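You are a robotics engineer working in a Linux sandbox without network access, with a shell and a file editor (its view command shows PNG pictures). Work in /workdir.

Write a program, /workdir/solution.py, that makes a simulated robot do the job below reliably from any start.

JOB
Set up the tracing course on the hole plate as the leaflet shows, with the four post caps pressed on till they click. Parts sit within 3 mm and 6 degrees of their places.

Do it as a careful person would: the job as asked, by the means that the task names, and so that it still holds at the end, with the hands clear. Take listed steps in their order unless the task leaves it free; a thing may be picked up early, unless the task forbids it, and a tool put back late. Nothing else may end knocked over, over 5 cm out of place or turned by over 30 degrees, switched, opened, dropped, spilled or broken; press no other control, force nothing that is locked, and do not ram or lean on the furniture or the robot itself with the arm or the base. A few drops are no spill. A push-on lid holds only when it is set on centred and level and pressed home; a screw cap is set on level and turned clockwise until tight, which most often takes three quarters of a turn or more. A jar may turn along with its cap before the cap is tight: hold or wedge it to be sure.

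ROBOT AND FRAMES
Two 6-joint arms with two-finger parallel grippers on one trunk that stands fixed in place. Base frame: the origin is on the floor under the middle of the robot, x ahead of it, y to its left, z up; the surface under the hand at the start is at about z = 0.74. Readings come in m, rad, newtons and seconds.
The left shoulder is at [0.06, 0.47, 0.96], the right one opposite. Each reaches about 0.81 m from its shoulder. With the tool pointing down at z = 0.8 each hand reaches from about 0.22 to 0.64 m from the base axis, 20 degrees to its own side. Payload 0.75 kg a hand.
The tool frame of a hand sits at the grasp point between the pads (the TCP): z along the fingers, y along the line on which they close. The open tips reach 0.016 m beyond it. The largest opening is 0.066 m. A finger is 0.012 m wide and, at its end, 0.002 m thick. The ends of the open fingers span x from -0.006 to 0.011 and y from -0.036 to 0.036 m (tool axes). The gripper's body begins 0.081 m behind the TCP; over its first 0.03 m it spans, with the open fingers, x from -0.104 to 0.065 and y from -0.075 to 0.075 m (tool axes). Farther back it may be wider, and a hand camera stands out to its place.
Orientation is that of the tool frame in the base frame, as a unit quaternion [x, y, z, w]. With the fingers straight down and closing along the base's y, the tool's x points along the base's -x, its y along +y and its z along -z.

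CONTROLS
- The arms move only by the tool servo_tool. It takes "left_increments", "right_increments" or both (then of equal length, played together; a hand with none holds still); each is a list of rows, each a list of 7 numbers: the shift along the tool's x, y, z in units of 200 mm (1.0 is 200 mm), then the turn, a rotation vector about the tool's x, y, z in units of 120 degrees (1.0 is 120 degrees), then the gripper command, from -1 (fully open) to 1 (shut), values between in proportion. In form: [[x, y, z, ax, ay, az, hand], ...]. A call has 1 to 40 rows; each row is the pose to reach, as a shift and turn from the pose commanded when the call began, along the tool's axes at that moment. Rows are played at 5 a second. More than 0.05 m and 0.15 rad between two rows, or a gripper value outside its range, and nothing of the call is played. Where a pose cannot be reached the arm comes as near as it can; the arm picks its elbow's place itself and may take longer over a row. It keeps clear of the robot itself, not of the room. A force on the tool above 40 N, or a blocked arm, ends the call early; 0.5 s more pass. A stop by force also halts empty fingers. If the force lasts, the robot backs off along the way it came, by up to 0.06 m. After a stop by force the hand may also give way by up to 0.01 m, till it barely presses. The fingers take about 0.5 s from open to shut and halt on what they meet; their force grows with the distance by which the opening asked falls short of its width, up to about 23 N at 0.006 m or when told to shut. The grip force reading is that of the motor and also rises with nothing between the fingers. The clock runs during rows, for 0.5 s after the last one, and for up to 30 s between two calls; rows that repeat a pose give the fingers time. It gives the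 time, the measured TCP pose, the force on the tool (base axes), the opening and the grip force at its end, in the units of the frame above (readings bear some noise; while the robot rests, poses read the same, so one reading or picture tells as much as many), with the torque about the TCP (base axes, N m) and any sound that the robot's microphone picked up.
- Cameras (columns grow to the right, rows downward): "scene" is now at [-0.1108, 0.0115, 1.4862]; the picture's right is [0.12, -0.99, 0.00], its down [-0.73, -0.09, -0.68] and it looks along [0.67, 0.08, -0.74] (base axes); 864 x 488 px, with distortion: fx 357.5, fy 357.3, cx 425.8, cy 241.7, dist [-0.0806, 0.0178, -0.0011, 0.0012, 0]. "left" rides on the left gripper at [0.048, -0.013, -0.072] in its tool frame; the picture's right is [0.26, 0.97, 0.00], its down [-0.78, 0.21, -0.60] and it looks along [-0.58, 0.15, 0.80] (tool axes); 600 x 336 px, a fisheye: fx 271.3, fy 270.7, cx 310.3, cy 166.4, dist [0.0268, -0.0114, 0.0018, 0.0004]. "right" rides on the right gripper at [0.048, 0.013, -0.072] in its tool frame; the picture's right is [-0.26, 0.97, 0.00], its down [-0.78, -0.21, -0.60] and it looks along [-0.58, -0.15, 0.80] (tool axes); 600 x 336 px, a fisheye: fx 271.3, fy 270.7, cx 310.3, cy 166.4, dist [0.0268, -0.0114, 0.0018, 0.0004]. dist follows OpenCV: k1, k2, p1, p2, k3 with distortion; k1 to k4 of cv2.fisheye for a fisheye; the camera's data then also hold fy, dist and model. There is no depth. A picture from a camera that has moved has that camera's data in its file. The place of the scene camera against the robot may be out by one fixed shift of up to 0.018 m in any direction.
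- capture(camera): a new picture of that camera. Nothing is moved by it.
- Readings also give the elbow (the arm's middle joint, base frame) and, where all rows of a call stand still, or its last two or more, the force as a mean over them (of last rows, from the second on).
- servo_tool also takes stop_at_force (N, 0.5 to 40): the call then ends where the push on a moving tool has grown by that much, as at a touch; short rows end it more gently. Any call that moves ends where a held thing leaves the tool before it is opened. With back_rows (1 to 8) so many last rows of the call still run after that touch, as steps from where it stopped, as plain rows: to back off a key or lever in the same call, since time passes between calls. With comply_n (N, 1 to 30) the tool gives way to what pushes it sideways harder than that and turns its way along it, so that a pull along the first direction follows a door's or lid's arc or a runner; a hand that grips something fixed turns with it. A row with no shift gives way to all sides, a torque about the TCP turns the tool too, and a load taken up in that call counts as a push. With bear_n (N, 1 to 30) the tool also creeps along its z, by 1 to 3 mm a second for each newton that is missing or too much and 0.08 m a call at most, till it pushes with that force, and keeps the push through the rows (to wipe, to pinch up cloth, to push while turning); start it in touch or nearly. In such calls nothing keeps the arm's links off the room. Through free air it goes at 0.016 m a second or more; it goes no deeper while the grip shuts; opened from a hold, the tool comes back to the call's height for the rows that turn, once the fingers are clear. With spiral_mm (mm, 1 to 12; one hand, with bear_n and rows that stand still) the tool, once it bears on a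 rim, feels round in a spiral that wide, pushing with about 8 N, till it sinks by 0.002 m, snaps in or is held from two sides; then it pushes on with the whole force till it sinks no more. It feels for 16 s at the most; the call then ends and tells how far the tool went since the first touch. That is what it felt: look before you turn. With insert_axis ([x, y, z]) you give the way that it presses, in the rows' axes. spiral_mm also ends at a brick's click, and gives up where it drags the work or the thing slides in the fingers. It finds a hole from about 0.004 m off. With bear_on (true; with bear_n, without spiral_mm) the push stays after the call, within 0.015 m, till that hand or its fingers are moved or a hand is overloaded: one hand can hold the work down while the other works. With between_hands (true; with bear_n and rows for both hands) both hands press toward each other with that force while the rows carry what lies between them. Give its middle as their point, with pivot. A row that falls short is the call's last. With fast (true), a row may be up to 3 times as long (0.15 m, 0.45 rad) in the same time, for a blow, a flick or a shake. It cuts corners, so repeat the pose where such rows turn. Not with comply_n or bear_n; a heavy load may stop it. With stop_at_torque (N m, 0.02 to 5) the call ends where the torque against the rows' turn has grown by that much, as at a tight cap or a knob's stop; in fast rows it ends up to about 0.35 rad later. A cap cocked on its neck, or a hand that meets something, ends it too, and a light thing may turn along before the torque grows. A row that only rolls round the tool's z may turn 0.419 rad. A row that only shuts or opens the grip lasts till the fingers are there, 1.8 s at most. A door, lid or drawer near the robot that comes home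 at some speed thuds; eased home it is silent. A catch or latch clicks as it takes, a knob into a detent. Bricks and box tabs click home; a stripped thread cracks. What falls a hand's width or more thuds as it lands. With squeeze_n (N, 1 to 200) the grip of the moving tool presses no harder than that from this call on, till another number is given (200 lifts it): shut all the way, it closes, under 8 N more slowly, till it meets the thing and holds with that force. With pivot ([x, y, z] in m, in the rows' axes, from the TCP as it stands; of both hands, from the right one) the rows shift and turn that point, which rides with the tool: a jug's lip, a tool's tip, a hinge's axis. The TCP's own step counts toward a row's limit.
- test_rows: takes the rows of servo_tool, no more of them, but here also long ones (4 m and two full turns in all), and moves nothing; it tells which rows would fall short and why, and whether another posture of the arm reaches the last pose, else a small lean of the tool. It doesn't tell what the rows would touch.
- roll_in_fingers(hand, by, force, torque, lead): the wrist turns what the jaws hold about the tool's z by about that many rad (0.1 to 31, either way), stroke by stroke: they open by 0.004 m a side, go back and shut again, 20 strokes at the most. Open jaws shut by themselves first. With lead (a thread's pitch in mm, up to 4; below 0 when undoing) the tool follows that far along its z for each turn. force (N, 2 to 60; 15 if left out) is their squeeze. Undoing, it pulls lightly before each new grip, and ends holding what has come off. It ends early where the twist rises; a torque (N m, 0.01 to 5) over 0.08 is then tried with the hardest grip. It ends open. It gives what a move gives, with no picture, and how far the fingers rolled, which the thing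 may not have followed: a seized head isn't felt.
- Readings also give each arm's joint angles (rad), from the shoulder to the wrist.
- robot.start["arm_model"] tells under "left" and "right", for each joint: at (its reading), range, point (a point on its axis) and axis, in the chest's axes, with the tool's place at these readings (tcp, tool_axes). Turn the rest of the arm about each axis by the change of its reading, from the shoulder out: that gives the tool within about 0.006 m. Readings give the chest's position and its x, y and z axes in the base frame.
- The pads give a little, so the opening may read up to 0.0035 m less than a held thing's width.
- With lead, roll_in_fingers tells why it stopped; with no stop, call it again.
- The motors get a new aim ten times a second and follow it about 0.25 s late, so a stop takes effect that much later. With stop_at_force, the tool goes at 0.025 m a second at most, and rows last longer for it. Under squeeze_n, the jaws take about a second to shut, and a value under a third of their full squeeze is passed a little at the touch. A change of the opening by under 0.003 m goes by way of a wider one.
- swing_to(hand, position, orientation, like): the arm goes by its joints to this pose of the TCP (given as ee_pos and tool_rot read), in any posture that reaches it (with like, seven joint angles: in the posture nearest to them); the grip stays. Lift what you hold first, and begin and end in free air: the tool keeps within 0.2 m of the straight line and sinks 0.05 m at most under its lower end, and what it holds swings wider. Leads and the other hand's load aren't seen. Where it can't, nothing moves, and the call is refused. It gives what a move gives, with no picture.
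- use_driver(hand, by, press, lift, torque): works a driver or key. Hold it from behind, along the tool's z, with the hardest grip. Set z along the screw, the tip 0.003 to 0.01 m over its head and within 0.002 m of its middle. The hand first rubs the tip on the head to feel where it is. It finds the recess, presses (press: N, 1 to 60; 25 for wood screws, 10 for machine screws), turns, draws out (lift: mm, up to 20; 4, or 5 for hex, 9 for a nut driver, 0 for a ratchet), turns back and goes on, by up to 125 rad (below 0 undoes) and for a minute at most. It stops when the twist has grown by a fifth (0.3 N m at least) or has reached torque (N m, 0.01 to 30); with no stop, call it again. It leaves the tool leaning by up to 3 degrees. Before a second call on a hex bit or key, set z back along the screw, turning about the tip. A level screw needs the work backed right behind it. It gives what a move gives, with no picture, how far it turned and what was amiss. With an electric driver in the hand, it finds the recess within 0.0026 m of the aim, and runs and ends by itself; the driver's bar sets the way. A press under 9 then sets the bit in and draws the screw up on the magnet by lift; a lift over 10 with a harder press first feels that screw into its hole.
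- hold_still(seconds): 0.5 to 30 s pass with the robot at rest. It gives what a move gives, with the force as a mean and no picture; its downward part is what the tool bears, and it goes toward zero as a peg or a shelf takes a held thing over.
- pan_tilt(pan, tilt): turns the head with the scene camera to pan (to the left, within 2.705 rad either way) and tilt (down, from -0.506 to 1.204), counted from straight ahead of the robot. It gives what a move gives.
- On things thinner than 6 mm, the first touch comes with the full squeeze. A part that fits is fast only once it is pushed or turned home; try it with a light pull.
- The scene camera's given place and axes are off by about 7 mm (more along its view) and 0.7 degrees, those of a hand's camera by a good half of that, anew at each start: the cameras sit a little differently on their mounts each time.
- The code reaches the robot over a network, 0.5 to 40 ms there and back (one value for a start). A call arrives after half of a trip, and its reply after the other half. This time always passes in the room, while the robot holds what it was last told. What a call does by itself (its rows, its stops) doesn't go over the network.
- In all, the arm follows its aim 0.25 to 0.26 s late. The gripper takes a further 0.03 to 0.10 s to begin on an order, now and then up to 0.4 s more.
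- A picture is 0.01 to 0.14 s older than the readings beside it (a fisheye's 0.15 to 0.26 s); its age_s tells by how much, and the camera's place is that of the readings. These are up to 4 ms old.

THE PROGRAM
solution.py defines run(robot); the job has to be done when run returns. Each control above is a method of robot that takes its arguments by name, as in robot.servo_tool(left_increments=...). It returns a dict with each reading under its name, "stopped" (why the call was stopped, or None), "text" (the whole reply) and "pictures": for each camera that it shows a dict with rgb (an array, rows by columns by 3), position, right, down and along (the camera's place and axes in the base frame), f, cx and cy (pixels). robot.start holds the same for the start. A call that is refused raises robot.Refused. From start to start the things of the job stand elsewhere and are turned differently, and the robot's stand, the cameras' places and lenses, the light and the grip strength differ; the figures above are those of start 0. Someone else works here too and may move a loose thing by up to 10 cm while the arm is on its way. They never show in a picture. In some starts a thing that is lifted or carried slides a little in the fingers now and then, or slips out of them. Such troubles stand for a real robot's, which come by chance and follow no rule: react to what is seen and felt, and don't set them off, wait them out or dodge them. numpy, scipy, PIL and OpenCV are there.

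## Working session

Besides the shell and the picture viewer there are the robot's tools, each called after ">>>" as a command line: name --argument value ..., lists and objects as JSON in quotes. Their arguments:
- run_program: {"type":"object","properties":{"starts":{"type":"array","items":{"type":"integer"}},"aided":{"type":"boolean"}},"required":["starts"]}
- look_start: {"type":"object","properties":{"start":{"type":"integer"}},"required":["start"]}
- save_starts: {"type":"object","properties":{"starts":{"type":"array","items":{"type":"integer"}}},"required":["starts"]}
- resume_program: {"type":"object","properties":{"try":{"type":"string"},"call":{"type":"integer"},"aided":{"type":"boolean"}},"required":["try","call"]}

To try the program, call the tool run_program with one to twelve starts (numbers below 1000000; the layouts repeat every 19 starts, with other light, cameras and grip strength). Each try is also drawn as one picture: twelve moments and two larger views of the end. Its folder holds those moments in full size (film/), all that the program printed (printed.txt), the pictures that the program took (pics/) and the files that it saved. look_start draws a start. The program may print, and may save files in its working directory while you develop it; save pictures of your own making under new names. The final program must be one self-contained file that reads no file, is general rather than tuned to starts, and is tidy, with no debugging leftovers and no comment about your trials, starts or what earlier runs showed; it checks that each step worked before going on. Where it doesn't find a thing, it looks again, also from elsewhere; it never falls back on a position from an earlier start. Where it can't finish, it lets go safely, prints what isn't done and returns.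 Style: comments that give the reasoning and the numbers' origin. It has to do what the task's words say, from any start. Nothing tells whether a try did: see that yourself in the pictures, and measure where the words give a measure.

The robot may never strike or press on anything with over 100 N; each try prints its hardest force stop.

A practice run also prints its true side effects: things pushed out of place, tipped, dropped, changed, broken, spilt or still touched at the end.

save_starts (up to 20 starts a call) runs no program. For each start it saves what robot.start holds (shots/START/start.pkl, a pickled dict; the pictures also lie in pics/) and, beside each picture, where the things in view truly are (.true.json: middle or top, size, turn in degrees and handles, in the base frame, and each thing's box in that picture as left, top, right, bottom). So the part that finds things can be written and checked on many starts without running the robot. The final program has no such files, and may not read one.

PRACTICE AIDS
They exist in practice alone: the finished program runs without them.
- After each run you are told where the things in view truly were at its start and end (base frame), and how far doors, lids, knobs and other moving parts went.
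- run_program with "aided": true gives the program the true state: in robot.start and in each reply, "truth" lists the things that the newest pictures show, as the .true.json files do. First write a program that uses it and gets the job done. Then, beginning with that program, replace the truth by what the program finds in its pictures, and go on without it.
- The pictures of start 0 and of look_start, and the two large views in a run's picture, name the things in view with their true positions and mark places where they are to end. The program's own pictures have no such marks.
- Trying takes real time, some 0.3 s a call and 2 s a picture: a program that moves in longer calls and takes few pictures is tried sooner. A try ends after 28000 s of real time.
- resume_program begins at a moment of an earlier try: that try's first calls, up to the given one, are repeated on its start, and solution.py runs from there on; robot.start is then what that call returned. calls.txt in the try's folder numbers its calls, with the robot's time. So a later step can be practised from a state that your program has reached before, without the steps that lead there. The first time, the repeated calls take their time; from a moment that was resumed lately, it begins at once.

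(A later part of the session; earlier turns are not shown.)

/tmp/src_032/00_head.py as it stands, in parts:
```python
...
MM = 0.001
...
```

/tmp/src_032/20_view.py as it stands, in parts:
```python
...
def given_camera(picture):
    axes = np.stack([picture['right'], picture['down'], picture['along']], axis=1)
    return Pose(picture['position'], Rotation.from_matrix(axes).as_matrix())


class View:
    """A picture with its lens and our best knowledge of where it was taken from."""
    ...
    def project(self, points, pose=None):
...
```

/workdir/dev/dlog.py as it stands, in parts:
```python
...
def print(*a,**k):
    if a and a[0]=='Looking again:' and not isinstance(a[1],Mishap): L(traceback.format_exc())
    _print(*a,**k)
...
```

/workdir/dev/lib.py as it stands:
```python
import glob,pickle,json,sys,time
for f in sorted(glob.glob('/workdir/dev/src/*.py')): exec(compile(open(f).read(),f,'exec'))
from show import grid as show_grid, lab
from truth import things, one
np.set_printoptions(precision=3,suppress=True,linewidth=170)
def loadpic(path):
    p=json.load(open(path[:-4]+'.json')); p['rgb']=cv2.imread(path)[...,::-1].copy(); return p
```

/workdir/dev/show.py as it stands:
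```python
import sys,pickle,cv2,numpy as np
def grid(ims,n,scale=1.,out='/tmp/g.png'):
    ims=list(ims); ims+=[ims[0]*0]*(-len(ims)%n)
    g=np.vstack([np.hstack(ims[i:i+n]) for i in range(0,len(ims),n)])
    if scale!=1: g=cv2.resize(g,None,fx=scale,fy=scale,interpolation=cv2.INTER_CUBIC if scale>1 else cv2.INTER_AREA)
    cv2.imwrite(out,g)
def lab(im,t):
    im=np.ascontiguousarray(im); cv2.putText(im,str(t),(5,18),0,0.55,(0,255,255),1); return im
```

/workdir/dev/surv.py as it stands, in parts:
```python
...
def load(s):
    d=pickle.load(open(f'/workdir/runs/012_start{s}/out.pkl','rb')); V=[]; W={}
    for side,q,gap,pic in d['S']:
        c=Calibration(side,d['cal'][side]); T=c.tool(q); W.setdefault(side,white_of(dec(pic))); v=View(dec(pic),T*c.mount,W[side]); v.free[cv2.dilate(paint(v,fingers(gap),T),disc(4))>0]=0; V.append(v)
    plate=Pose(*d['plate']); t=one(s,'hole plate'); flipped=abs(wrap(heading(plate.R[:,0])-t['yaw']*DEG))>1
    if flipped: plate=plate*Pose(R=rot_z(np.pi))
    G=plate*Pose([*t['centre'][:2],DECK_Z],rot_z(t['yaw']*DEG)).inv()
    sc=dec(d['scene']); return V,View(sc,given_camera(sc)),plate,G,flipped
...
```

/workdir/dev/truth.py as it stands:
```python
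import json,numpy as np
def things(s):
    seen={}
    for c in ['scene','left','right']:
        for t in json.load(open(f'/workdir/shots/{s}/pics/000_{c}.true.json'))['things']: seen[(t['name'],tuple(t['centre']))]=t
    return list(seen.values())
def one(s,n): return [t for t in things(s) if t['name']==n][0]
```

>>> run_program --starts '[151,152,153,154,155,156,157,158,159,167]'

```text
start 151: the program ran to its end; ended at 1159 s after 965 calls; force stops 0; side effects: none; picture: runs/032_start151/film.png
truly, at the start (base frame, m): hole plate middle [0.499, -0.045, 0.753], turned 145.0 degrees; start cone middle [0.317, -0.173, 0.75], turned -153.0 degrees; gauge ball middle [0.317, -0.09, 0.773], turned -4.0 degrees; teach point middle [0.629, -0.232, 0.775], turned 123.0 degrees; finish cone middle [0.629, -0.319, 0.769], turned -138.0 degrees; course post middle [0.565, -0.255, 0.784], turned -90.0 degrees; course post middle [0.565, -0.305, 0.784], turned -90.0 degrees; course post middle [0.565, -0.355, 0.784], turned -90.0 degrees; course post middle [0.565, -0.405, 0.784], turned -90.0 degrees; wave contour middle [0.575, 0.22, 0.801], turned -90.0 degrees; zigzag contour middle [0.465, 0.22, 0.803], turned -90.0 degrees; arch contour middle [0.52, 0.22, 0.806], turned -90.0 degrees; spacer ring middle [0.397, 0.255, 0.766], turned -90.0 degrees; spacer ring middle [0.386, 0.194, 0.766], turned 138.0 degrees; post cap middle [0.347, -0.204, 0.749], turned -177.0 degrees; post cap middle [0.405, -0.305, 0.771], turned -90.0 degrees
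truly, at the end (base frame, m): hole plate middle [0.499, -0.045, 0.753], turned 145.0 degrees; start cone middle [0.593, -0.085, 0.777], turned -109.0 degrees; gauge ball middle [0.471, -0.05, 0.781], turned -18.0 degrees; teach point middle [0.527, -0.04, 0.783], turned -170.0 degrees; finish cone middle [0.405, -0.005, 0.777], turned -92.0 degrees; course post middle [0.583, -0.03, 0.784], turned -52.0 degrees; course post middle [0.484, 0.038, 0.784], turned -37.0 degrees; course post middle [0.514, -0.129, 0.784], turned -91.0 degrees; course post middle [0.416, -0.06, 0.784], turned -46.0 degrees; wave contour middle [0.533, 0.004, 0.823], turned -35.0 degrees; zigzag contour middle [0.465, -0.095, 0.825], turned -35.0 degrees; arch contour middle [0.549, -0.08, 0.836], turned -124.0 degrees; spacer ring middle [0.416, -0.06, 0.804], turned -164.0 degrees; spacer ring middle [0.483, 0.038, 0.804], turned 145.0 degrees; post cap middle [0.583, -0.03, 0.818], turned 159.0 degrees; post cap middle [0.484, 0.038, 0.818], turned -165.0 degrees
The course is set up.

start 152: the program ran to its end; ended at 1165 s after 1001 calls; force stops 0; side effects: none; picture: runs/032_start152/film.png
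truly, at the start (base frame, m): hole plate middle [0.464, 0.018, 0.753], turned 0.0 degrees; start cone middle [0.308, -0.071, 0.769], turned 83.0 degrees; gauge ball middle [0.63, -0.031, 0.773], turned -4.0 degrees; teach point middle [0.398, -0.438, 0.775], turned -128.0 degrees; finish cone middle [0.561, -0.129, 0.769], turned 91.0 degrees; course post middle [0.554, -0.207, 0.784], turned -93.0 degrees; course post middle [0.551, -0.257, 0.784], turned -93.0 degrees; course post middle [0.549, -0.307, 0.784], turned -93.0 degrees; course post middle [0.546, -0.357, 0.784], turned -93.0 degrees; wave contour middle [0.601, 0.249, 0.801], turned -97.0 degrees; zigzag contour middle [0.492, 0.262, 0.803], turned -97.0 degrees; arch contour middle [0.547, 0.256, 0.806], turned -97.0 degrees; spacer ring middle [0.429, 0.305, 0.766], turned -97.0 degrees; spacer ring middle [0.421, 0.236, 0.766], turned -97.0 degrees; post cap middle [0.394, -0.198, 0.771], turned -93.0 degrees; post cap middle [0.392, -0.248, 0.771], turned -93.0 degrees
truly, at the end (base frame, m): hole plate middle [0.464, 0.018, 0.753], turned 0.0 degrees; start cone middle [0.364, -0.002, 0.777], turned 82.0 degrees; gauge ball middle [0.484, 0.038, 0.781], turned 26.0 degrees; teach point middle [0.444, -0.002, 0.783], turned -98.0 degrees; finish cone middle [0.564, 0.038, 0.777], turned 151.0 degrees; course post middle [0.524, -0.042, 0.784], turned -116.0 degrees; course post middle [0.524, 0.078, 0.784], turned -96.0 degrees; course post middle [0.404, -0.042, 0.784], turned -101.0 degrees; course post middle [0.404, 0.078, 0.784], turned -55.0 degrees; wave contour middle [0.464, -0.042, 0.823], turned 0.0 degrees; zigzag contour middle [0.464, 0.078, 0.825], turned 0.0 degrees; arch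 contour middle [0.404, 0.018, 0.836], turned -90.0 degrees; spacer ring middle [0.524, 0.077, 0.804], turned -80.0 degrees; spacer ring middle [0.524, -0.042, 0.804], turned -49.0 degrees; post cap middle [0.524, -0.042, 0.818], turned -124.0 degrees; post cap middle [0.524, 0.078, 0.818], turned -64.0 degrees
The course is set up.

start 153: the program ran to its end; ended at 1074 s after 913 calls; force stops 0; side effects: none; picture: runs/032_start153/film.png
truly, at the start (base frame, m): hole plate middle [0.437, -0.061, 0.753], turned -7.0 degrees; start cone middle [0.327, -0.219, 0.769], turned 90.0 degrees; gauge ball middle [0.315, -0.325, 0.75], turned 93.0 degrees; teach point middle [0.655, -0.474, 0.775], turned 63.0 degrees; finish cone middle [0.533, -0.25, 0.769], turned -160.0 degrees; course post middle [0.571, -0.307, 0.784], turned -88.0 degrees; course post middle [0.573, -0.357, 0.784], turned -88.0 degrees; course post middle [0.575, -0.407, 0.784], turned -88.0 degrees; course post middle [0.577, -0.457, 0.784], turned -88.0 degrees; wave contour middle [0.581, 0.175, 0.801], turned -90.0 degrees; zigzag contour middle [0.471, 0.176, 0.803], turned -90.0 degrees; arch contour middle [0.526, 0.175, 0.806], turned -90.0 degrees; spacer ring middle [0.403, 0.211, 0.766], turned -90.0 degrees; spacer ring middle [0.403, 0.141, 0.766], turned -90.0 degrees; post cap middle [0.412, -0.313, 0.771], turned -88.0 degrees; post cap middle [0.414, -0.363, 0.771], turned -88.0 degrees
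truly, at the end (base frame, m): hole plate middle [0.437, -0.061, 0.753], turned -7.0 degrees; start cone middle [0.335, -0.069, 0.777], turned 104.0 degrees; gauge ball middle [0.459, -0.043, 0.781], turned -58.0 degrees; teach point middle [0.415, -0.079, 0.783], turned 97.0 degrees; finish cone middle [0.539, -0.053, 0.777], turned -147.0 degrees; course post middle [0.504, -0.008, 0.784], turned -18.0 degrees; course post middle [0.384, 0.005, 0.784], turned -17.0 degrees; course post middle [0.49, -0.128, 0.784], turned -24.0 degrees; course post middle [0.37, -0.114, 0.784], turned -28.0 degrees; wave contour middle [0.43, -0.12, 0.823], turned -7.0 degrees; zigzag contour middle [0.444, -0.002, 0.825], turned -7.0 degrees; arch contour middle [0.377, -0.054, 0.836], turned -96.0 degrees; spacer ring middle [0.489, -0.128, 0.804], turned -31.0 degrees; spacer ring middle [0.503, -0.008, 0.804], turned 101.0 degrees; post cap middle [0.504, -0.008, 0.818], turned -136.0 degrees; post cap middle [0.384, 0.005, 0.818], turned 25.0 degrees
The course is set up.

start 154: the program ran to its end; ended at 1204 s after 1033 calls; force stops 0; side effects: none; picture: runs/032_start154/film.png
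truly, at the start (base frame, m): hole plate middle [0.481, 0.005, 0.753], turned -98.0 degrees; start cone middle [0.63, -0.185, 0.769], turned -139.0 degrees; gauge ball middle [0.641, -0.12, 0.773], turned 104.0 degrees; teach point middle [0.417, -0.404, 0.775], turned -93.0 degrees; finish cone middle [0.331, -0.178, 0.769], turned -169.0 degrees; course post middle [0.565, -0.205, 0.784], turned -90.0 degrees; course post middle [0.565, -0.255, 0.784], turned -90.0 degrees; course post middle [0.565, -0.305, 0.784], turned -90.0 degrees; course post middle [0.565, -0.355, 0.784], turned -90.0 degrees; wave contour middle [0.53, 0.269, 0.801], turned -88.0 degrees; zigzag contour middle [0.421, 0.266, 0.803], turned -88.0 degrees; arch contour middle [0.475, 0.268, 0.806], turned -88.0 degrees; spacer ring middle [0.352, 0.299, 0.766], turned -88.0 degrees; spacer ring middle [0.354, 0.229, 0.766], turned -88.0 degrees; post cap middle [0.405, -0.205, 0.771], turned -90.0 degrees; post cap middle [0.405, -0.255, 0.771], turned -90.0 degrees
truly, at the end (base frame, m): hole plate middle [0.481, 0.005, 0.753], turned -98.0 degrees; start cone middle [0.474, 0.106, 0.777], turned -165.0 degrees; gauge ball middle [0.498, -0.018, 0.781], turned 126.0 degrees; teach point middle [0.464, 0.027, 0.783], turned -11.0 degrees; finish cone middle [0.487, -0.097, 0.777], turned -175.0 degrees; course post middle [0.548, 0.056, 0.784], turned -88.0 degrees; course post middle [0.532, -0.063, 0.784], turned -107.0 degrees; course post middle [0.413, -0.047, 0.784], turned -18.0 degrees; course post middle [0.429, 0.072, 0.784], turned -49.0 degrees; wave contour middle [0.422, 0.012, 0.823], turned -97.0 degrees; zigzag contour middle [0.54, -0.003, 0.825], turned 82.0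 degrees; arch contour middle [0.489, 0.064, 0.836], turned -7.0 degrees; spacer ring middle [0.413, -0.047, 0.804], turned 34.0 degrees; spacer ring middle [0.532, -0.063, 0.804], turned -126.0 degrees; post cap middle [0.548, 0.056, 0.818], turned -108.0 degrees; post cap middle [0.532, -0.063, 0.818], turned -77.0 degrees
The course is set up.

start 155: the program ran to its end; ended at 977 s after 861 calls; force stops 0; side effects: none; picture: runs/032_start155/film.png
truly, at the start (base frame, m): hole plate middle [0.399, -0.054, 0.753], turned 165.0 degrees; start cone middle [0.618, -0.493, 0.769], turned 64.0 degrees; gauge ball middle [0.538, -0.531, 0.773], turned -167.0 degrees; teach point middle [0.377, -0.517, 0.775], turned 59.0 degrees; finish cone middle [0.611, -0.216, 0.769], turned 112.0 degrees; course post middle [0.515, -0.255, 0.784], turned -90.0 degrees; course post middle [0.515, -0.305, 0.784], turned -90.0 degrees; course post middle [0.515, -0.355, 0.784], turned -90.0 degrees; course post middle [0.515, -0.405, 0.784], turned -90.0 degrees; wave contour middle [0.573, 0.226, 0.801], turned -81.0 degrees; zigzag contour middle [0.464, 0.209, 0.803], turned -81.0 degrees; arch contour middle [0.518, 0.217, 0.806], turned -81.0 degrees; spacer ring middle [0.391, 0.233, 0.766], turned -81.0 degrees; spacer ring middle [0.402, 0.164, 0.766], turned -81.0 degrees; post cap middle [0.355, -0.255, 0.771], turned -90.0 degrees; post cap middle [0.355, -0.305, 0.771], turned -90.0 degrees
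truly, at the end (base frame, m): hole plate middle [0.399, -0.054, 0.753], turned 165.0 degrees; start cone middle [0.501, -0.061, 0.777], turned 119.0 degrees; gauge ball middle [0.374, -0.069, 0.781], turned -103.0 degrees; teach point middle [0.423, -0.04, 0.783], turned 124.0 degrees; finish cone middle [0.297, -0.048, 0.777], turned 146.0 degrees; course post middle [0.472, -0.012, 0.784], turned -95.0 degrees; course post middle [0.357, 0.019, 0.784], turned -86.0 degrees; course post middle [0.441, -0.128, 0.784], turned -109.0 degrees; course post middle [0.325, -0.097, 0.784], turned -48.0 degrees; wave contour middle [0.414, 0.004, 0.823], turned -15.0 degrees; zigzag contour middle [0.384, -0.112, 0.825], turned -15.0 degrees; arch contour middle [0.457, -0.07, 0.836], turned -105.0 degrees; spacer ring middle [0.325, -0.096, 0.804], turned -107.0 degrees; spacer ring middle [0.357, 0.02, 0.804], turned -86.0 degrees; post cap middle [0.472, -0.012, 0.818], turned 146.0 degrees; post cap middle [0.357, 0.019, 0.818], turned -85.0 degrees
The course is set up.

start 156: the program ran to its end; ended at 1142 s after 993 calls; force stops 0; side effects: none; picture: runs/032_start156/film.png
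truly, at the start (base frame, m): hole plate middle [0.464, -0.009, 0.753], turned -10.0 degrees; start cone middle [0.289, -0.144, 0.769], turned -146.0 degrees; gauge ball middle [0.509, -0.502, 0.773], turned 47.0 degrees; teach point middle [0.435, -0.484, 0.775], turned -153.0 degrees; finish cone middle [0.267, -0.368, 0.75], turned -87.0 degrees; course post middle [0.539, -0.198, 0.784], turned -90.0 degrees; course post middle [0.539, -0.248, 0.784], turned -90.0 degrees; course post middle [0.54, -0.298, 0.784], turned -90.0 degrees; course post middle [0.54, -0.348, 0.784], turned -90.0 degrees; wave contour middle [0.497, 0.231, 0.801], turned -111.0 degrees; zigzag contour middle [0.394, 0.269, 0.803], turned -111.0 degrees; arch contour middle [0.445, 0.25, 0.806], turned -111.0 degrees; spacer ring middle [0.343, 0.326, 0.766], turned -111.0 degrees; spacer ring middle [0.318, 0.26, 0.766], turned -111.0 degrees; post cap middle [0.379, -0.199, 0.771], turned -90.0 degrees; post cap middle [0.379, -0.249, 0.771], turned -90.0 degrees
truly, at the end (base frame, m): hole plate middle [0.464, -0.009, 0.753], turned -10.0 degrees; start cone middle [0.362, -0.011, 0.777], turned -126.0 degrees; gauge ball middle [0.487, 0.007, 0.781], turned 77.0 degrees; teach point middle [0.441, -0.025, 0.783], turned -102.0 degrees; finish cone middle [0.566, -0.008, 0.777], turned 40.0 degrees; course post middle [0.534, 0.039, 0.784], turned -63.0 degrees; course post middle [0.416, 0.06, 0.784], turned -11.0 degrees; course post middle [0.394, -0.057, 0.784], turned -49.0 degrees; wave contour middle [0.453, -0.069, 0.823], turned -11.0 degrees; zigzag contour middle [0.475, 0.05, 0.825], turned -11.0 degrees; arch contour middle [0.405, 0.002, 0.836], turned -100.0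 degrees; spacer ring middle [0.512, -0.08, 0.804], turned -161.0 degrees; spacer ring middle [0.534, 0.038, 0.804], turned -122.0 degrees; post cap middle [0.534, 0.039, 0.818], turned -17.0 degrees; post cap middle [0.512, -0.08, 0.818], turned -99.0 degrees; post cap middle [0.416, 0.06, 0.818], turned -60.0 degrees
The course is set up.

start 157: the program ran to its end; ended at 1183 s after 1010 calls; force stops 0; side effects: none; picture: runs/032_start157/film.png
truly, at the start (base frame, m): hole plate middle [0.488, 0.01, 0.753], turned -178.0 degrees; start cone middle [0.539, -0.514, 0.769], turned 66.0 degrees; gauge ball middle [0.496, -0.16, 0.773], turned 27.0 degrees; teach point middle [0.676, -0.321, 0.775], turned 33.0 degrees; finish cone middle [0.401, -0.427, 0.769], turned -25.0 degrees; course post middle [0.565, -0.205, 0.784], turned -90.0 degrees; course post middle [0.565, -0.255, 0.784], turned -90.0 degrees; course post middle [0.565, -0.305, 0.784], turned -90.0 degrees; course post middle [0.565, -0.355, 0.784], turned -90.0 degrees; wave contour middle [0.536, 0.322, 0.795], turned 87.0 degrees; zigzag contour middle [0.422, 0.35, 0.795], turned -8.0 degrees; arch contour middle [0.432, 0.169, 0.798], turned 3.0 degrees; spacer ring middle [0.387, 0.297, 0.766], turned -86.0 degrees; spacer ring middle [0.391, 0.227, 0.766], turned -86.0 degrees; post cap middle [0.405, -0.205, 0.771], turned -90.0 degrees; post cap middle [0.405, -0.255, 0.771], turned -90.0 degrees
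truly, at the end (base frame, m): hole plate middle [0.488, 0.01, 0.753], turned -178.0 degrees; start cone middle [0.588, 0.034, 0.777], turned -142.0 degrees; gauge ball middle [0.469, -0.01, 0.781], turned 0.0 degrees; teach point middle [0.508, 0.031, 0.783], turned 65.0 degrees; finish cone middle [0.389, -0.013, 0.777], turned -4.0 degrees; course post middle [0.55, -0.048, 0.784], turned -122.0 degrees; course post middle [0.546, 0.072, 0.784], turned -76.0 degrees; course post middle [0.43, -0.052, 0.784], turned -97.0 degrees; course post middle [0.426, 0.068, 0.784], turned -50.0 degrees; wave contour middle [0.486, 0.07, 0.823], turned -178.0 degrees; zigzag contour middle [0.489, -0.05, 0.825], turned -178.0 degrees; arch contour middle [0.548, 0.012, 0.836], turned 92.0 degrees; spacer ring middle [0.426, 0.067, 0.804], turned -85.0 degrees; spacer ring middle [0.43, -0.052, 0.804], turned -114.0 degrees; post cap middle [0.55, -0.048, 0.818], turned 82.0 degrees; post cap middle [0.546, 0.072, 0.818], turned -25.0 degrees
The course is set up.

start 158: the program ran to its end; ended at 1090 s after 984 calls; force stops 0; side effects: none; picture: runs/032_start158/film.png
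truly, at the start (base frame, m): hole plate middle [0.393, -0.107, 0.753], turned 97.0 degrees; start cone middle [0.511, -0.524, 0.769], turned 75.0 degrees; gauge ball middle [0.532, -0.241, 0.773], turned -161.0 degrees; teach point middle [0.293, -0.422, 0.775], turned 57.0 degrees; finish cone middle [0.427, -0.542, 0.769], turned -163.0 degrees; course post middle [0.515, -0.305, 0.784], turned -90.0 degrees; course post middle [0.515, -0.355, 0.784], turned -90.0 degrees; course post middle [0.515, -0.405, 0.784], turned -90.0 degrees; course post middle [0.515, -0.455, 0.784], turned -90.0 degrees; wave contour middle [0.575, 0.182, 0.801], turned -85.0 degrees; zigzag contour middle [0.465, 0.172, 0.803], turned -85.0 degrees; arch contour middle [0.52, 0.177, 0.806], turned -85.0 degrees; spacer ring middle [0.394, 0.2, 0.766], turned -85.0 degrees; spacer ring middle [0.401, 0.13, 0.766], turned -85.0 degrees; post cap middle [0.369, -0.317, 0.771], turned 125.0 degrees; post cap middle [0.355, -0.355, 0.771], turned -90.0 degrees
truly, at the end (base frame, m): hole plate middle [0.393, -0.107, 0.753], turned 97.0 degrees; start cone middle [0.424, -0.205, 0.777], turned 122.0 degrees; gauge ball middle [0.371, -0.09, 0.781], turned -115.0 degrees; teach point middle [0.415, -0.125, 0.783], turned 69.0 degrees; finish cone middle [0.361, -0.011, 0.777], turned -97.0 degrees; course post middle [0.446, -0.041, 0.784], turned -102.0 degrees; course post middle [0.459, -0.16, 0.784], turned -113.0 degrees; course post middle [0.326, -0.055, 0.784], turned -9.0 degrees; course post middle [0.34, -0.174, 0.784], turned -50.0 degrees; wave contour middle [0.453, -0.101, 0.823], turned -84.0 degrees; zigzag contour middle [0.333, -0.114, 0.825], turned -84.0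 degrees; arch contour middle [0.4, -0.167, 0.836], turned -173.0 degrees; spacer ring middle [0.327, -0.054, 0.804], turned -89.0 degrees; spacer ring middle [0.446, -0.041, 0.804], turned -98.0 degrees; post cap middle [0.446, -0.041, 0.818], turned 172.0 degrees; post cap middle [0.459, -0.16, 0.818], turned -133.0 degrees
Looking again: the teach point has slipped from the grip
The course is set up.

start 159: the program ran to its end; ended at 1258 s after 1043 calls; force stops 0; side effects: none; picture: runs/032_start159/film.png
truly, at the start (base frame, m): hole plate middle [0.572, -0.053, 0.753], turned 105.0 degrees; start cone middle [0.594, -0.519, 0.769], turned -166.0 degrees; gauge ball middle [0.479, -0.555, 0.773], turned 42.0 degrees; teach point middle [0.376, -0.201, 0.775], turned -53.0 degrees; finish cone middle [0.622, -0.509, 0.75], turned 2.0 degrees; course post middle [0.615, -0.255, 0.784], turned -90.0 degrees; course post middle [0.615, -0.305, 0.784], turned -90.0 degrees; course post middle [0.615, -0.355, 0.784], turned -90.0 degrees; course post middle [0.615, -0.405, 0.784], turned -90.0 degrees; wave contour middle [0.625, 0.22, 0.801], turned -90.0 degrees; zigzag contour middle [0.515, 0.22, 0.803], turned -90.0 degrees; arch contour middle [0.57, 0.22, 0.806], turned -90.0 degrees; spacer ring middle [0.447, 0.255, 0.766], turned -90.0 degrees; spacer ring middle [0.447, 0.185, 0.766], turned -90.0 degrees; post cap middle [0.455, -0.255, 0.771], turned -90.0 degrees; post cap middle [0.455, -0.305, 0.771], turned -90.0 degrees
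truly, at the end (base frame, m): hole plate middle [0.572, -0.053, 0.753], turned 105.0 degrees; start cone middle [0.617, -0.144, 0.777], turned -131.0 degrees; gauge ball middle [0.548, -0.038, 0.781], turned 118.0 degrees; teach point middle [0.596, -0.067, 0.783], turned 61.0 degrees; finish cone middle [0.527, 0.039, 0.777], turned 67.0 degrees; course post middle [0.615, 0.02, 0.784], turned -108.0 degrees; course post middle [0.645, -0.096, 0.784], turned -41.0 degrees; course post middle [0.499, -0.01, 0.784], turned -24.0 degrees; course post middle [0.529, -0.126, 0.784], turned -64.0 degrees; wave contour middle [0.63, -0.038, 0.823], turned -76.0 degrees; zigzag contour middle [0.513, -0.069, 0.825], turned -76.0 degrees; arch contour middle [0.587, -0.111, 0.836], turned -165.0 degrees; spacer ring middle [0.499, -0.011, 0.804], turned -126.0 degrees; spacer ring middle [0.615, 0.02, 0.804], turned 165.0 degrees; post cap middle [0.615, 0.02, 0.818], turned -54.0 degrees; post cap middle [0.645, -0.096, 0.818], turned 84.0 degrees
The course is set up.

start 167: the program ran to its end; ended at 1240 s after 1034 calls; force stops 0; side effects: none; picture: runs/032_start167/film.png
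truly, at the start (base frame, m): hole plate middle [0.491, 0.0, 0.753], turned 1.0 degrees; start cone middle [0.651, -0.038, 0.769], turned -132.0 degrees; gauge ball middle [0.322, -0.171, 0.773], turned -42.0 degrees; teach point middle [0.437, -0.121, 0.775], turned 20.0 degrees; finish cone middle [0.543, -0.42, 0.769], turned 85.0 degrees; course post middle [0.558, -0.197, 0.784], turned -90.0 degrees; course post middle [0.558, -0.247, 0.784], turned -90.0 degrees; course post middle [0.557, -0.297, 0.784], turned -90.0 degrees; course post middle [0.557, -0.347, 0.784], turned -90.0 degrees; wave contour middle [0.619, 0.241, 0.801], turned -92.0 degrees; zigzag contour middle [0.51, 0.245, 0.803], turned -92.0 degrees; arch contour middle [0.565, 0.243, 0.806], turned -92.0 degrees; spacer ring middle [0.443, 0.283, 0.766], turned -92.0 degrees; spacer ring middle [0.452, 0.222, 0.766], turned 112.0 degrees; post cap middle [0.398, -0.197, 0.771], turned -90.0 degrees; post cap middle [0.398, -0.247, 0.771], turned -90.0 degrees
truly, at the end (base frame, m): hole plate middle [0.491, 0.0, 0.753], turned 1.0 degrees; start cone middle [0.391, -0.022, 0.777], turned 158.0 degrees; gauge ball middle [0.51, 0.02, 0.781], turned -17.0 degrees; teach point middle [0.471, -0.021, 0.783], turned 32.0 degrees; finish cone middle [0.59, 0.022, 0.777], turned 6.0 degrees; course post middle [0.552, -0.059, 0.784], turned -119.0 degrees; course post middle [0.549, 0.061, 0.784], turned -78.0 degrees; course post middle [0.432, -0.061, 0.784], turned -98.0 degrees; course post middle [0.43, 0.058, 0.784], turned -52.0 degrees; wave contour middle [0.492, -0.06, 0.823], turned -179.0 degrees; zigzag contour middle [0.49, 0.06, 0.825], turned 1.0 degrees; arch contour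 middle [0.431, -0.002, 0.836], turned -89.0 degrees; spacer ring middle [0.55, 0.06, 0.804], turned -79.0 degrees; spacer ring middle [0.552, -0.059, 0.804], turned 94.0 degrees; post cap middle [0.552, -0.059, 0.818], turned -130.0 degrees; post cap middle [0.549, 0.061, 0.818], turned -27.0 degrees
The course is set up.
```

```bash
cat /tmp/m.py; echo ------; cat /workdir/dev/t_end4.py; echo -----; cat /workdir/dev/t_end5.py; ls /workdir/runs/032_start158 /workdir/runs/032_start158/film; cat /workdir/runs/032_start158/printed.txt
```

```text
import numpy as np
# true end positions (mm) copied from the reply: plate x,y,yaw; start, ball, teach, finish; wave, zigzag, arch (x,y,yaw); rings; posts and caps listed
D={132:((499,-45,145),[(593,-85),(471,-50),(527,-40),(405,-5)],[(533,4,-35),(465,-94,-35),(548,-79,-125)],[(416,-60),(484,38)],[(483,39),(514,-128),(416,-60),(583,-30)]),
133:((464,18,0),[(364,-2),(484,38),(444,-2),(564,38)],[(464,-42,0),(464,78,0),(404,18,-90)],[(524,78),(523,-42)],[(524,-42),(524,78),(404,-42),(404,78)]),
134:((437,-61,-7),[(335,-69),(459,-44),(415,-79),(538,-53)],[(430,-121,-6),(444,-2,-7),(378,-54,-97)],[(489,-127),(503,-9)],[(503,-9),(384,5),(489,-127),(370,-114)]),
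135:((481,5,-98),[(474,107),(498,-18),(464,27),(487,-97)],[(421,12,-97),(540,-3,83),(489,64,-7)],[(413,-47),(532,-63)],[(548,56),(532,-63),(414,-47),(429,72)]),
136:((399,-55,165),[(500,-61),(374,-69),(423,-40),(297,-48)],[(414,4,-15),(384,-112,-15),(458,-70,-105)],[(326,-97),(357,19)],[(472,-12),(356,19),(441,-128),(325,-97)]),
137:((464,-9,-10),[(362,-11),(487,7),(441,-25),(566,-8)],[(453,-68,-11),(476,49,-10),(405,1,-100)],[(511,-80),(534,38)],[(534,38),(512,-79),(416,60),(394,-58)]),
138:((488,10,-178),[(588,34),(469,-10),(508,31),(389,-13)],[(486,70,-178),(490,-49,2),(549,12,-88)],[(426,68),(431,-51)],[(550,-48),(546,72),(430,-52),(426,68)]),
139:((393,-107,97),[(424,-204),(371,-90),(415,-125),(361,-10)],[(453,-101,-84),(333,-115,-84),(400,-167,-173)],[(327,-55),(445,-41)],[(446,-41),(459,-160),(327,-55),(340,-174)]),
140:((572,-53,105),[(617,-144),(548,-38),(597,-67),(527,39)],[(630,-38,-75),(514,-68,-75),(588,-110,-165)],[(499,-10),(615,20)],[(615,21),(645,-96),(499,-10),(529,-126)]),
141:((505,-9,88),[(521,-110),(486,12),(524,-30),(488,91)],[(565,-11,-92),(445,-8,-93),(503,-69,178)],[(447,52),(567,49)],[(567,48),(563,-71),(447,53),(443,-67)])}
for s,(p,pins,cs,rings,posts) in D.items():
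    a=np.radians(p[2]); R=np.array([[np.cos(a),-np.sin(a)],[np.sin(a),np.cos(a)]])
    H=lambda n:np.array(p[:2])+R@[('ABCDEF'.index(n[0])-2.5)*40,(int(n[1])-2.5)*40]
    e=[np.linalg.norm(H(n)-x) for n,x in zip(('A2','D3','C2','F3'),pins)]; t=[]
    for (m,n,o),c in zip((('B1','E1',0),('B4','E4',0),('B1','B4',90)),cs):
        e.append(np.linalg.norm((H(m)+H(n))/2-c[:2])); t.append(abs((c[2]-p[2]-o+90)%180-90))
    e+=[min(np.linalg.norm(H(n)-x) for x in rings) for n in ('E1','E4')]+[min(np.linalg.norm(H(n)-x) for x in posts) for n in ('B1','E1','B4','E4')]
    print(s,'worst %.1f mm, %d deg'%(max(e),max(t)))
------
from lib import *
P={142:(491,20),143:(455,8),144:(529,2),145:(438,7),146:(448,-79),147:(442,-54),148:(491,0),168:(506,-70),150:(490,-56),163:(529,2)}
ims=[]
for s,p in P.items():
    pic=loadpic(sorted(glob.glob(f'/workdir/runs/031_start{s}/pics/*scene.png'))[-1]); v=View(pic,given_camera(pic))
    im=cv2.imread(sorted(glob.glob(f'/workdir/runs/031_start{s}/film/11_*.png'))[0]); k=im.shape[1]/864
    x,y=(v.project(np.array([*p,790])*MM)*k).astype(int); r=int(60*k)
    ims.append(lab(cv2.resize(im[y-r:y+r,x-r:x+r],(360,360),interpolation=cv2.INTER_CUBIC),str(s)))
show_grid(ims,4)
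for s in (148,150):
    out=[]
    for f in sorted(glob.glob(f'/workdir/runs/031_start{s}/pics/*.json'),key=lambda f:int(f.split('/')[-1].split('_')[0])):
        j=json.load(open(f)); n=f.split('/')[-1].split('_')
        if 'position' in j: out.append('%s%s:%d'%(n[0],n[1][0],j['position'][2]*100))
    print(s,' '.join(out[70:]))
-----
from lib import *
L=[(148,n) for n in (608,616,649,652,841,844,849,882,1082,1167,1172,1193,1424,1430)]+[(150,647),(150,650)]
ims=[]
for s,n in L:
    f=glob.glob(f'/workdir/runs/031_start{s}/pics/{n}_*.png')[0]
    ims.append(lab(np.ascontiguousarray(cv2.imread(f)[:300,100:500]),f'{s} {n}'))
show_grid(ims,4)
/workdir/runs/032_start158:
calls.txt
film
film.png
pics
printed.txt
solution.py

/workdir/runs/032_start158/film:
00_0s.png
01_34s.png
02_75s.png
03_119s.png
04_188s.png
05_258s.png
06_401s.png
07_550s.png
08_715s.png
09_837s.png
10_980s.png
11_1090s.png
Looking again: the teach point has slipped from the grip
The course is set up.
```

```bash
cd /workdir/dev
cat > /tmp/m2.py <<'E'
import numpy as np
D={151:((499,-45,145),[(593,-85),(471,-50),(527,-40),(405,-5)],[(533,4,-35),(465,-95,-35),(549,-80,-124)],[(416,-60),(483,38)],[(583,-30),(484,38),(514,-129),(416,-60)]),
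152:((464,18,0),[(364,-2),(484,38),(444,-2),(564,38)],[(464,-42,0),(464,78,0),(404,18,-90)],[(524,77),(524,-42)],[(524,-42),(524,78),(404,-42),(404,78)]),
153:((437,-61,-7),[(335,-69),(459,-43),(415,-79),(539,-53)],[(430,-120,-7),(444,-2,-7),(377,-54,-96)],[(489,-128),(503,-8)],[(504,-8),(384,5),(490,-128),(370,-114)]),
154:((481,5,-98),[(474,106),(498,-18),(464,27),(487,-97)],[(422,12,-97),(540,-3,82),(489,64,-7)],[(413,-47),(532,-63)],[(548,56),(532,-63),(413,-47),(429,72)]),
155:((399,-54,165),[(501,-61),(374,-69),(423,-40),(297,-48)],[(414,4,-15),(384,-112,-15),(457,-70,-105)],[(325,-96),(357,20)],[(472,-12),(357,19),(441,-128),(325,-97)]),
156:((464,-9,-10),[(362,-11),(487,7),(441,-25),(566,-8)],[(453,-69,-11),(475,50,-11),(405,2,-100)],[(512,-80),(534,38)],[(534,39),(416,60),(394,-57),(512,-80)]),
157:((488,10,-178),[(588,34),(469,-10),(508,31),(389,-13)],[(486,70,-178),(489,-50,-178),(548,12,92)],[(426,67),(430,-52)],[(550,-48),(546,72),(430,-52),(426,68)]),
158:((393,-107,97),[(424,-205),(371,-90),(415,-125),(361,-11)],[(453,-101,-84),(333,-114,-84),(400,-167,-173)],[(327,-54),(446,-41)],[(446,-41),(459,-160),(326,-55),(340,-174)]),
159:((572,-53,105),[(617,-144),(548,-38),(596,-67),(527,39)],[(630,-38,-76),(513,-69,-76),(587,-111,-165)],[(499,-11),(615,20)],[(615,20),(645,-96),(499,-10),(529,-126)]),
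167:((491,0,1),[(391,-22),(510,20),(471,-21),(590,22)],[(492,-60,-179),(490,60,1),(431,-2,-89)],[(550,60),(552,-59)],[(552,-59),(549,61),(432,-61),(430,58)])}
E
sed -n '/^for s,(p,pins/,$p' /tmp/m.py >> /tmp/m2.py; python3 /tmp/m2.py
cat > t_end6.py <<'E'
from lib import *
P={151:(499,-45),152:(464,18),153:(437,-61),154:(481,5),155:(399,-54),156:(464,-9),157:(488,10),158:(393,-107),159:(572,-53),167:(491,0)}
ims=[]
for s,p in P.items():
    pic=loadpic(sorted(glob.glob(f'/workdir/runs/032_start{s}/pics/*scene.png'))[-1]); v=View(pic,given_camera(pic))
    im=cv2.imread(sorted(glob.glob(f'/workdir/runs/032_start{s}/film/11_*.png'))[0]); k=im.shape[1]/864
    x,y=(v.project(np.array([*p,790])*MM)*k).astype(int); r=int(60*k)
    ims.append(lab(cv2.resize(im[y-r:y+r,x-r:x+r],(360,360),interpolation=cv2.INTER_CUBIC),str(s)))
show_grid(ims,4)
for s in (158,):
    out=[]
    for f in sorted(glob.glob(f'/workdir/runs/032_start{s}/pics/*.json'),key=lambda f:int(f.split('/')[-1].split('_')[0])):
        j=json.load(open(f)); n=f.split('/')[-1].split('_')
        if 'position' in j: out.append('%s%s:%d'%(n[0],n[1][0],j['position'][2]*100))
    print(s,' '.join(out[:90]))
E
python3 t_end6.py
```

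```text
151 worst 1.4 mm, 1 deg
152 worst 1.0 mm, 0 deg
153 worst 1.2 mm, 1 deg
154 worst 1.4 mm, 1 deg
155 worst 1.0 mm, 0 deg
156 worst 1.7 mm, 1 deg
157 worst 1.1 mm, 0 deg
158 worst 1.6 mm, 1 deg
159 worst 1.1 mm, 1 deg
167 worst 1.0 mm, 0 deg
158 000l:102 000s:148 000r:107 004s:147 008l:99 011l:96 015l:93 019l:93 023l:93 026l:96 030l:99 033l:95 040r:99 043r:96 047r:93 051r:93 055r:93 058r:96 062r:99 065r:94 069r:101 072r:100 076r:100 079r:100 083r:99 086r:100 090r:100 093r:100 099l:102 103l:101 106l:100 110l:100 113l:97 116l:100 120l:101 123l:100 129r:92 136r:82 143r:94 148r:86 157r:86 172r:93 175r:93 182r:83 189r:95 194r:86 209r:93 212r:92 219r:82 225r:94 231r:85 246r:92 250r:93 256r:83 287l:98 290l:98 293l:97 296l:97 300l:94 303l:97 306l:97 309l:98 314r:97 318r:97 321r:97 324r:97 327r:96 330r:98 333r:97 337r:97 340r:95 346r:85 353r:96 358r:88 374r:95 378r:93 383r:84 389r:96 394r:87 410r:93 413r:93 420r:84 427r:96 432r:87 446r:93 449r:92 456r:84 462r:95 467r:86 484r:92
```

View /tmp/g.png

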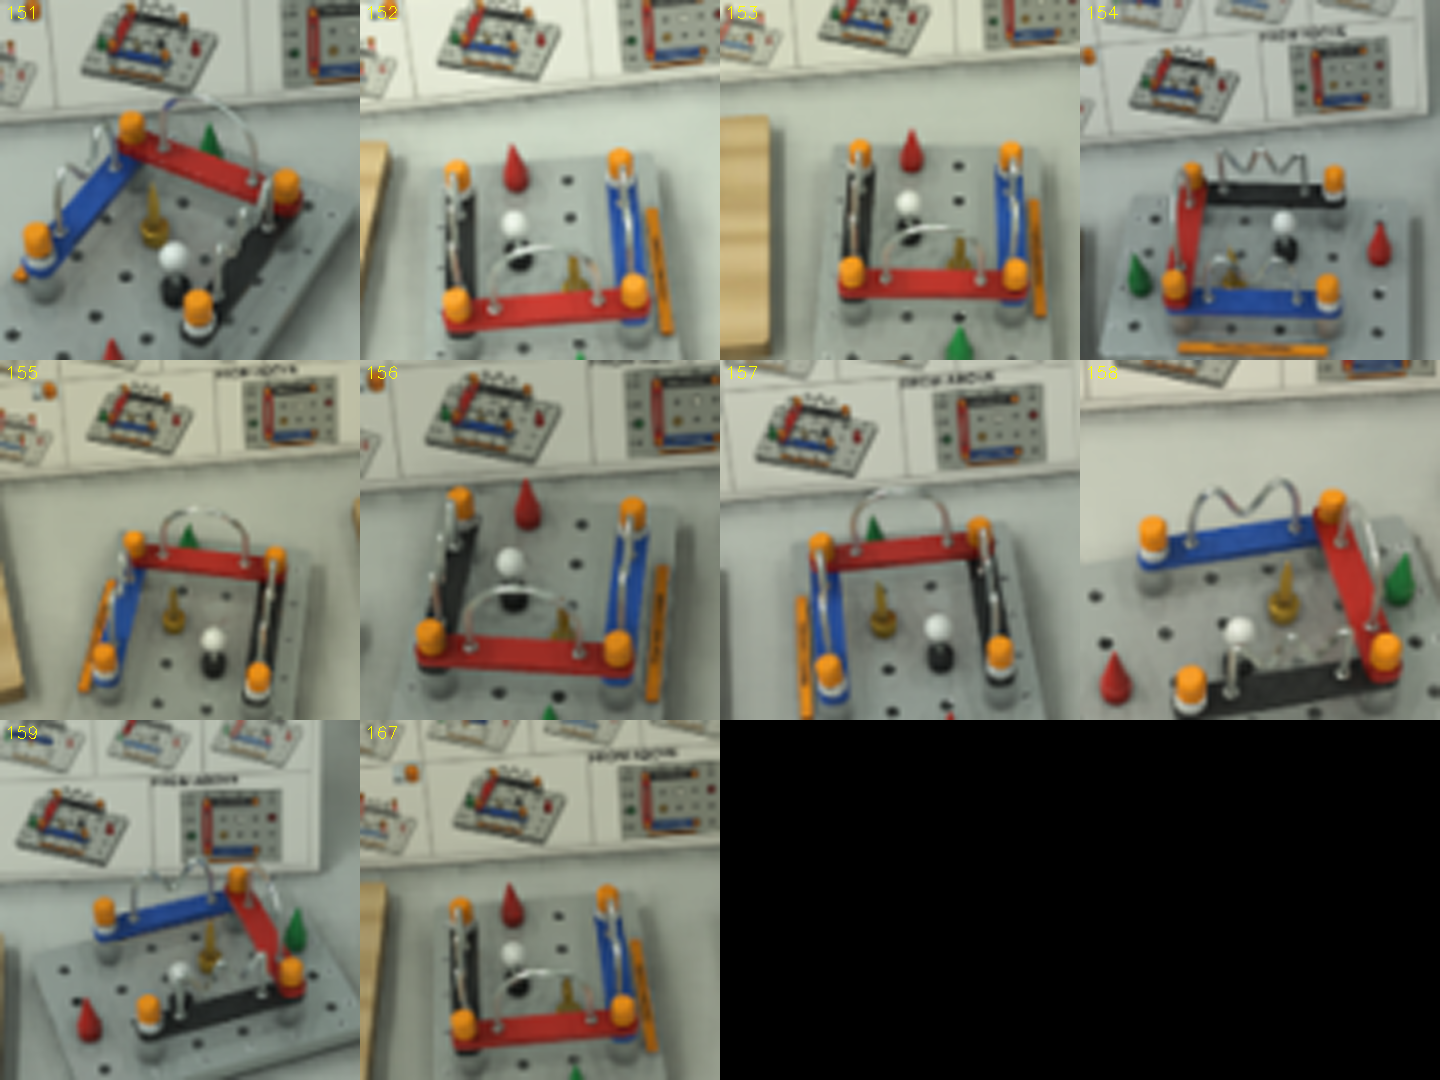

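```bash
cd /workdir/dev
sed -n '252,290p' /workdir/runs/032_start158/calls.txt | cut -c1-220
cat > t_end7.py <<'E'
from lib import *
ims=[]
for n in (246,250,256,287,296,314,321,327,333,337,340,346):
    f=glob.glob(f'/workdir/runs/032_start158/pics/{n}_*.png')[0]
    ims.append(lab(np.ascontiguousarray(cv2.imread(f)[:300,100:500]),f'158 {n}'))
show_grid(ims,4)
E
python3 t_end7.py
cmp /workdir/solution.py /workdir/runs/032_start158/solution.py && echo same
grep -nE "open\(|pickle|imwrite|np\.save|np\.load|truth|start [0-9]|trial|debug|TODO" /workdir/solution.py; grep -n "^import\|^from" /workdir/solution.py; grep -n "print(" /workdir/solution.py; python3 -m pyflakes /workdir/solution.py 2>&1 | head
```

```text
252 305.1 s swing_to
253 307.7 s servo_tool
254 308.7 s hold_still
255 308.7 s capture
256 310.4 s servo_tool
257 311.5 s hold_still
258 311.5 s capture
259 313.4 s servo_tool
260 314.4 s hold_still
261 314.4 s capture
262 317.0 s servo_tool
263 318.0 s hold_still
264 318.0 s capture
265 320.0 s servo_tool
266 321.0 s hold_still
267 321.0 s capture
268 322.4 s servo_tool
269 323.4 s hold_still
270 323.4 s capture
271 325.3 s servo_tool
272 326.3 s hold_still
273 326.4 s capture
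274 327.9 s servo_tool
275 328.9 s hold_still
276 328.9 s capture
277 333.3 s servo_tool
278 334.1 s swing_to
279 336.2 s servo_tool
280 337.2 s hold_still
281 337.2 s capture
282 339.2 s servo_tool
283 340.2 s hold_still
284 340.2 s capture
285 342.1 s servo_tool
286 343.1 s hold_still
287 343.2 s capture
288 345.9 s servo_tool
289 346.9 s hold_still
290 346.9 s capture
same
1550:        trials = [pose.shifted(step[:3]) * middle * Pose(R=rot_vec(step[3:])) * middle.inv()
1552:        trials = [pose] + [trial for trial in trials if not bench.is_buried(kind, trial)]
1553:        grids = [score_grid(views, kind, trial, 0.01, 2 * MM) for trial in trials]
1558:        pose, best = trials[k].shifted(shifts[scores.argmax()]), scores.max()
2169:            trial = seat * Pose([x[best], y[best], 0], rot_z(twist[best] / HOLE_SPAN))
2170:            arm.settle(self.aim(trial, sink + 4 * MM), self.held.p, 1.3 * MM)
2171:            if self.feel_in(trial, sink):
2187:            arm.line(self.aim(trial, sink + 0.012), 6 * MM)
2:import copy
3:import itertools
4:import re
6:import cv2
7:import numpy as np
8:from scipy.ndimage import gaussian_filter
9:from scipy.optimize import least_squares
10:from scipy.spatial import ConvexHull, cKDTree
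11:from scipy.spatial.transform import Rotation
2373:            print('Looking again:', trouble)
2380:        print('The hands are not parked:', trouble)
2382:    print('Not done: ' + ', '.join(left) if left else 'The course is set up.')
python3.13: No module named pyflakes
```

View /tmp/g.png

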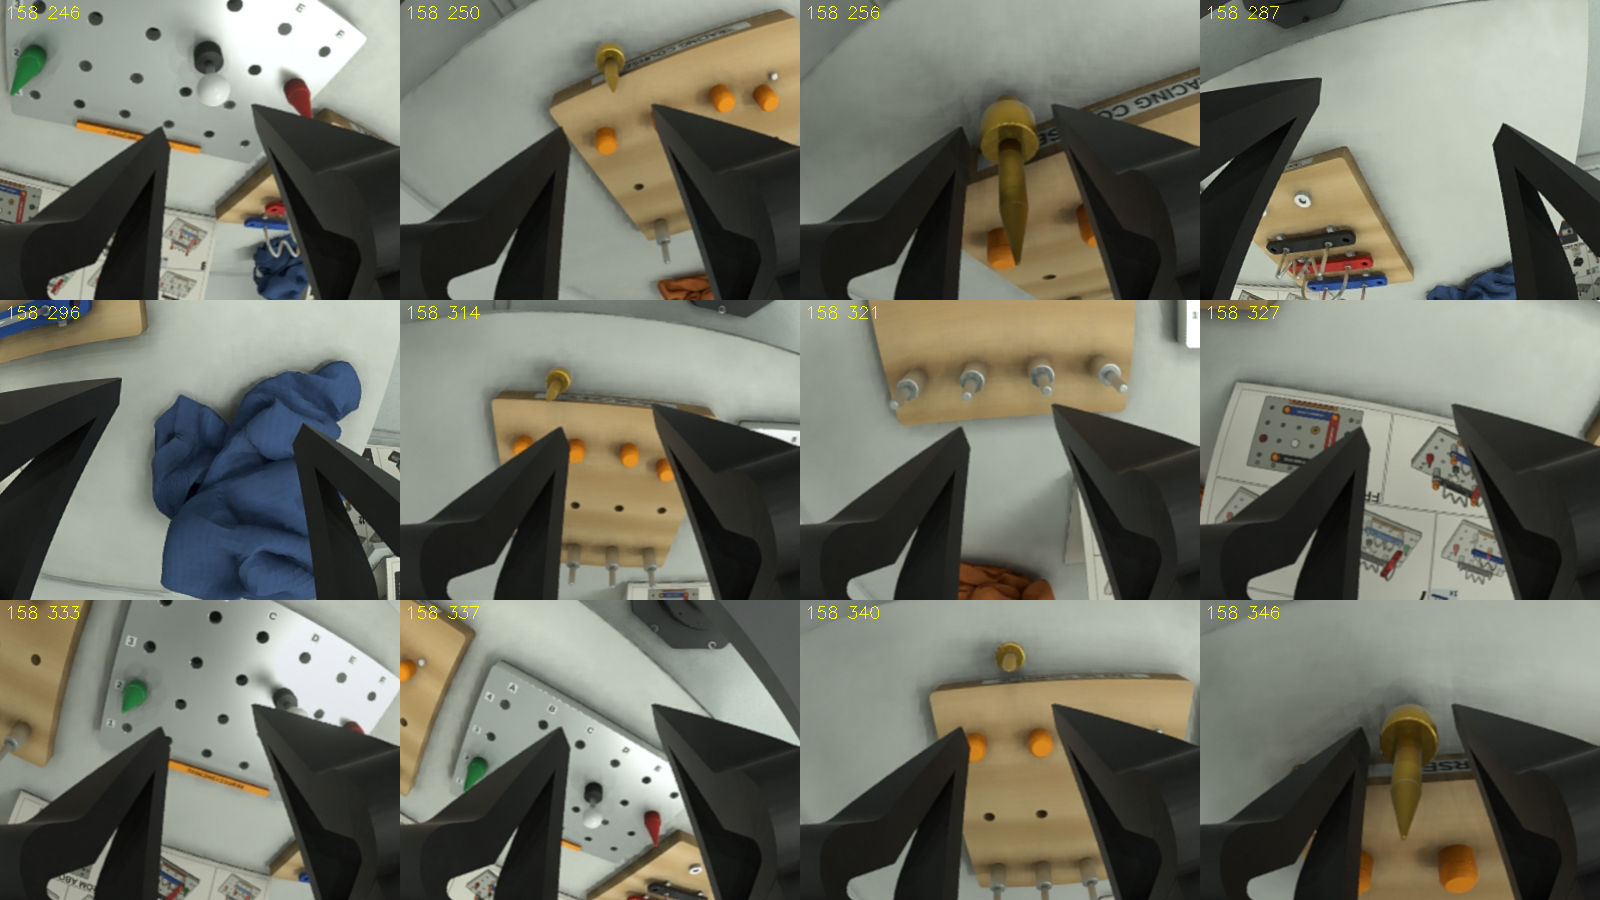

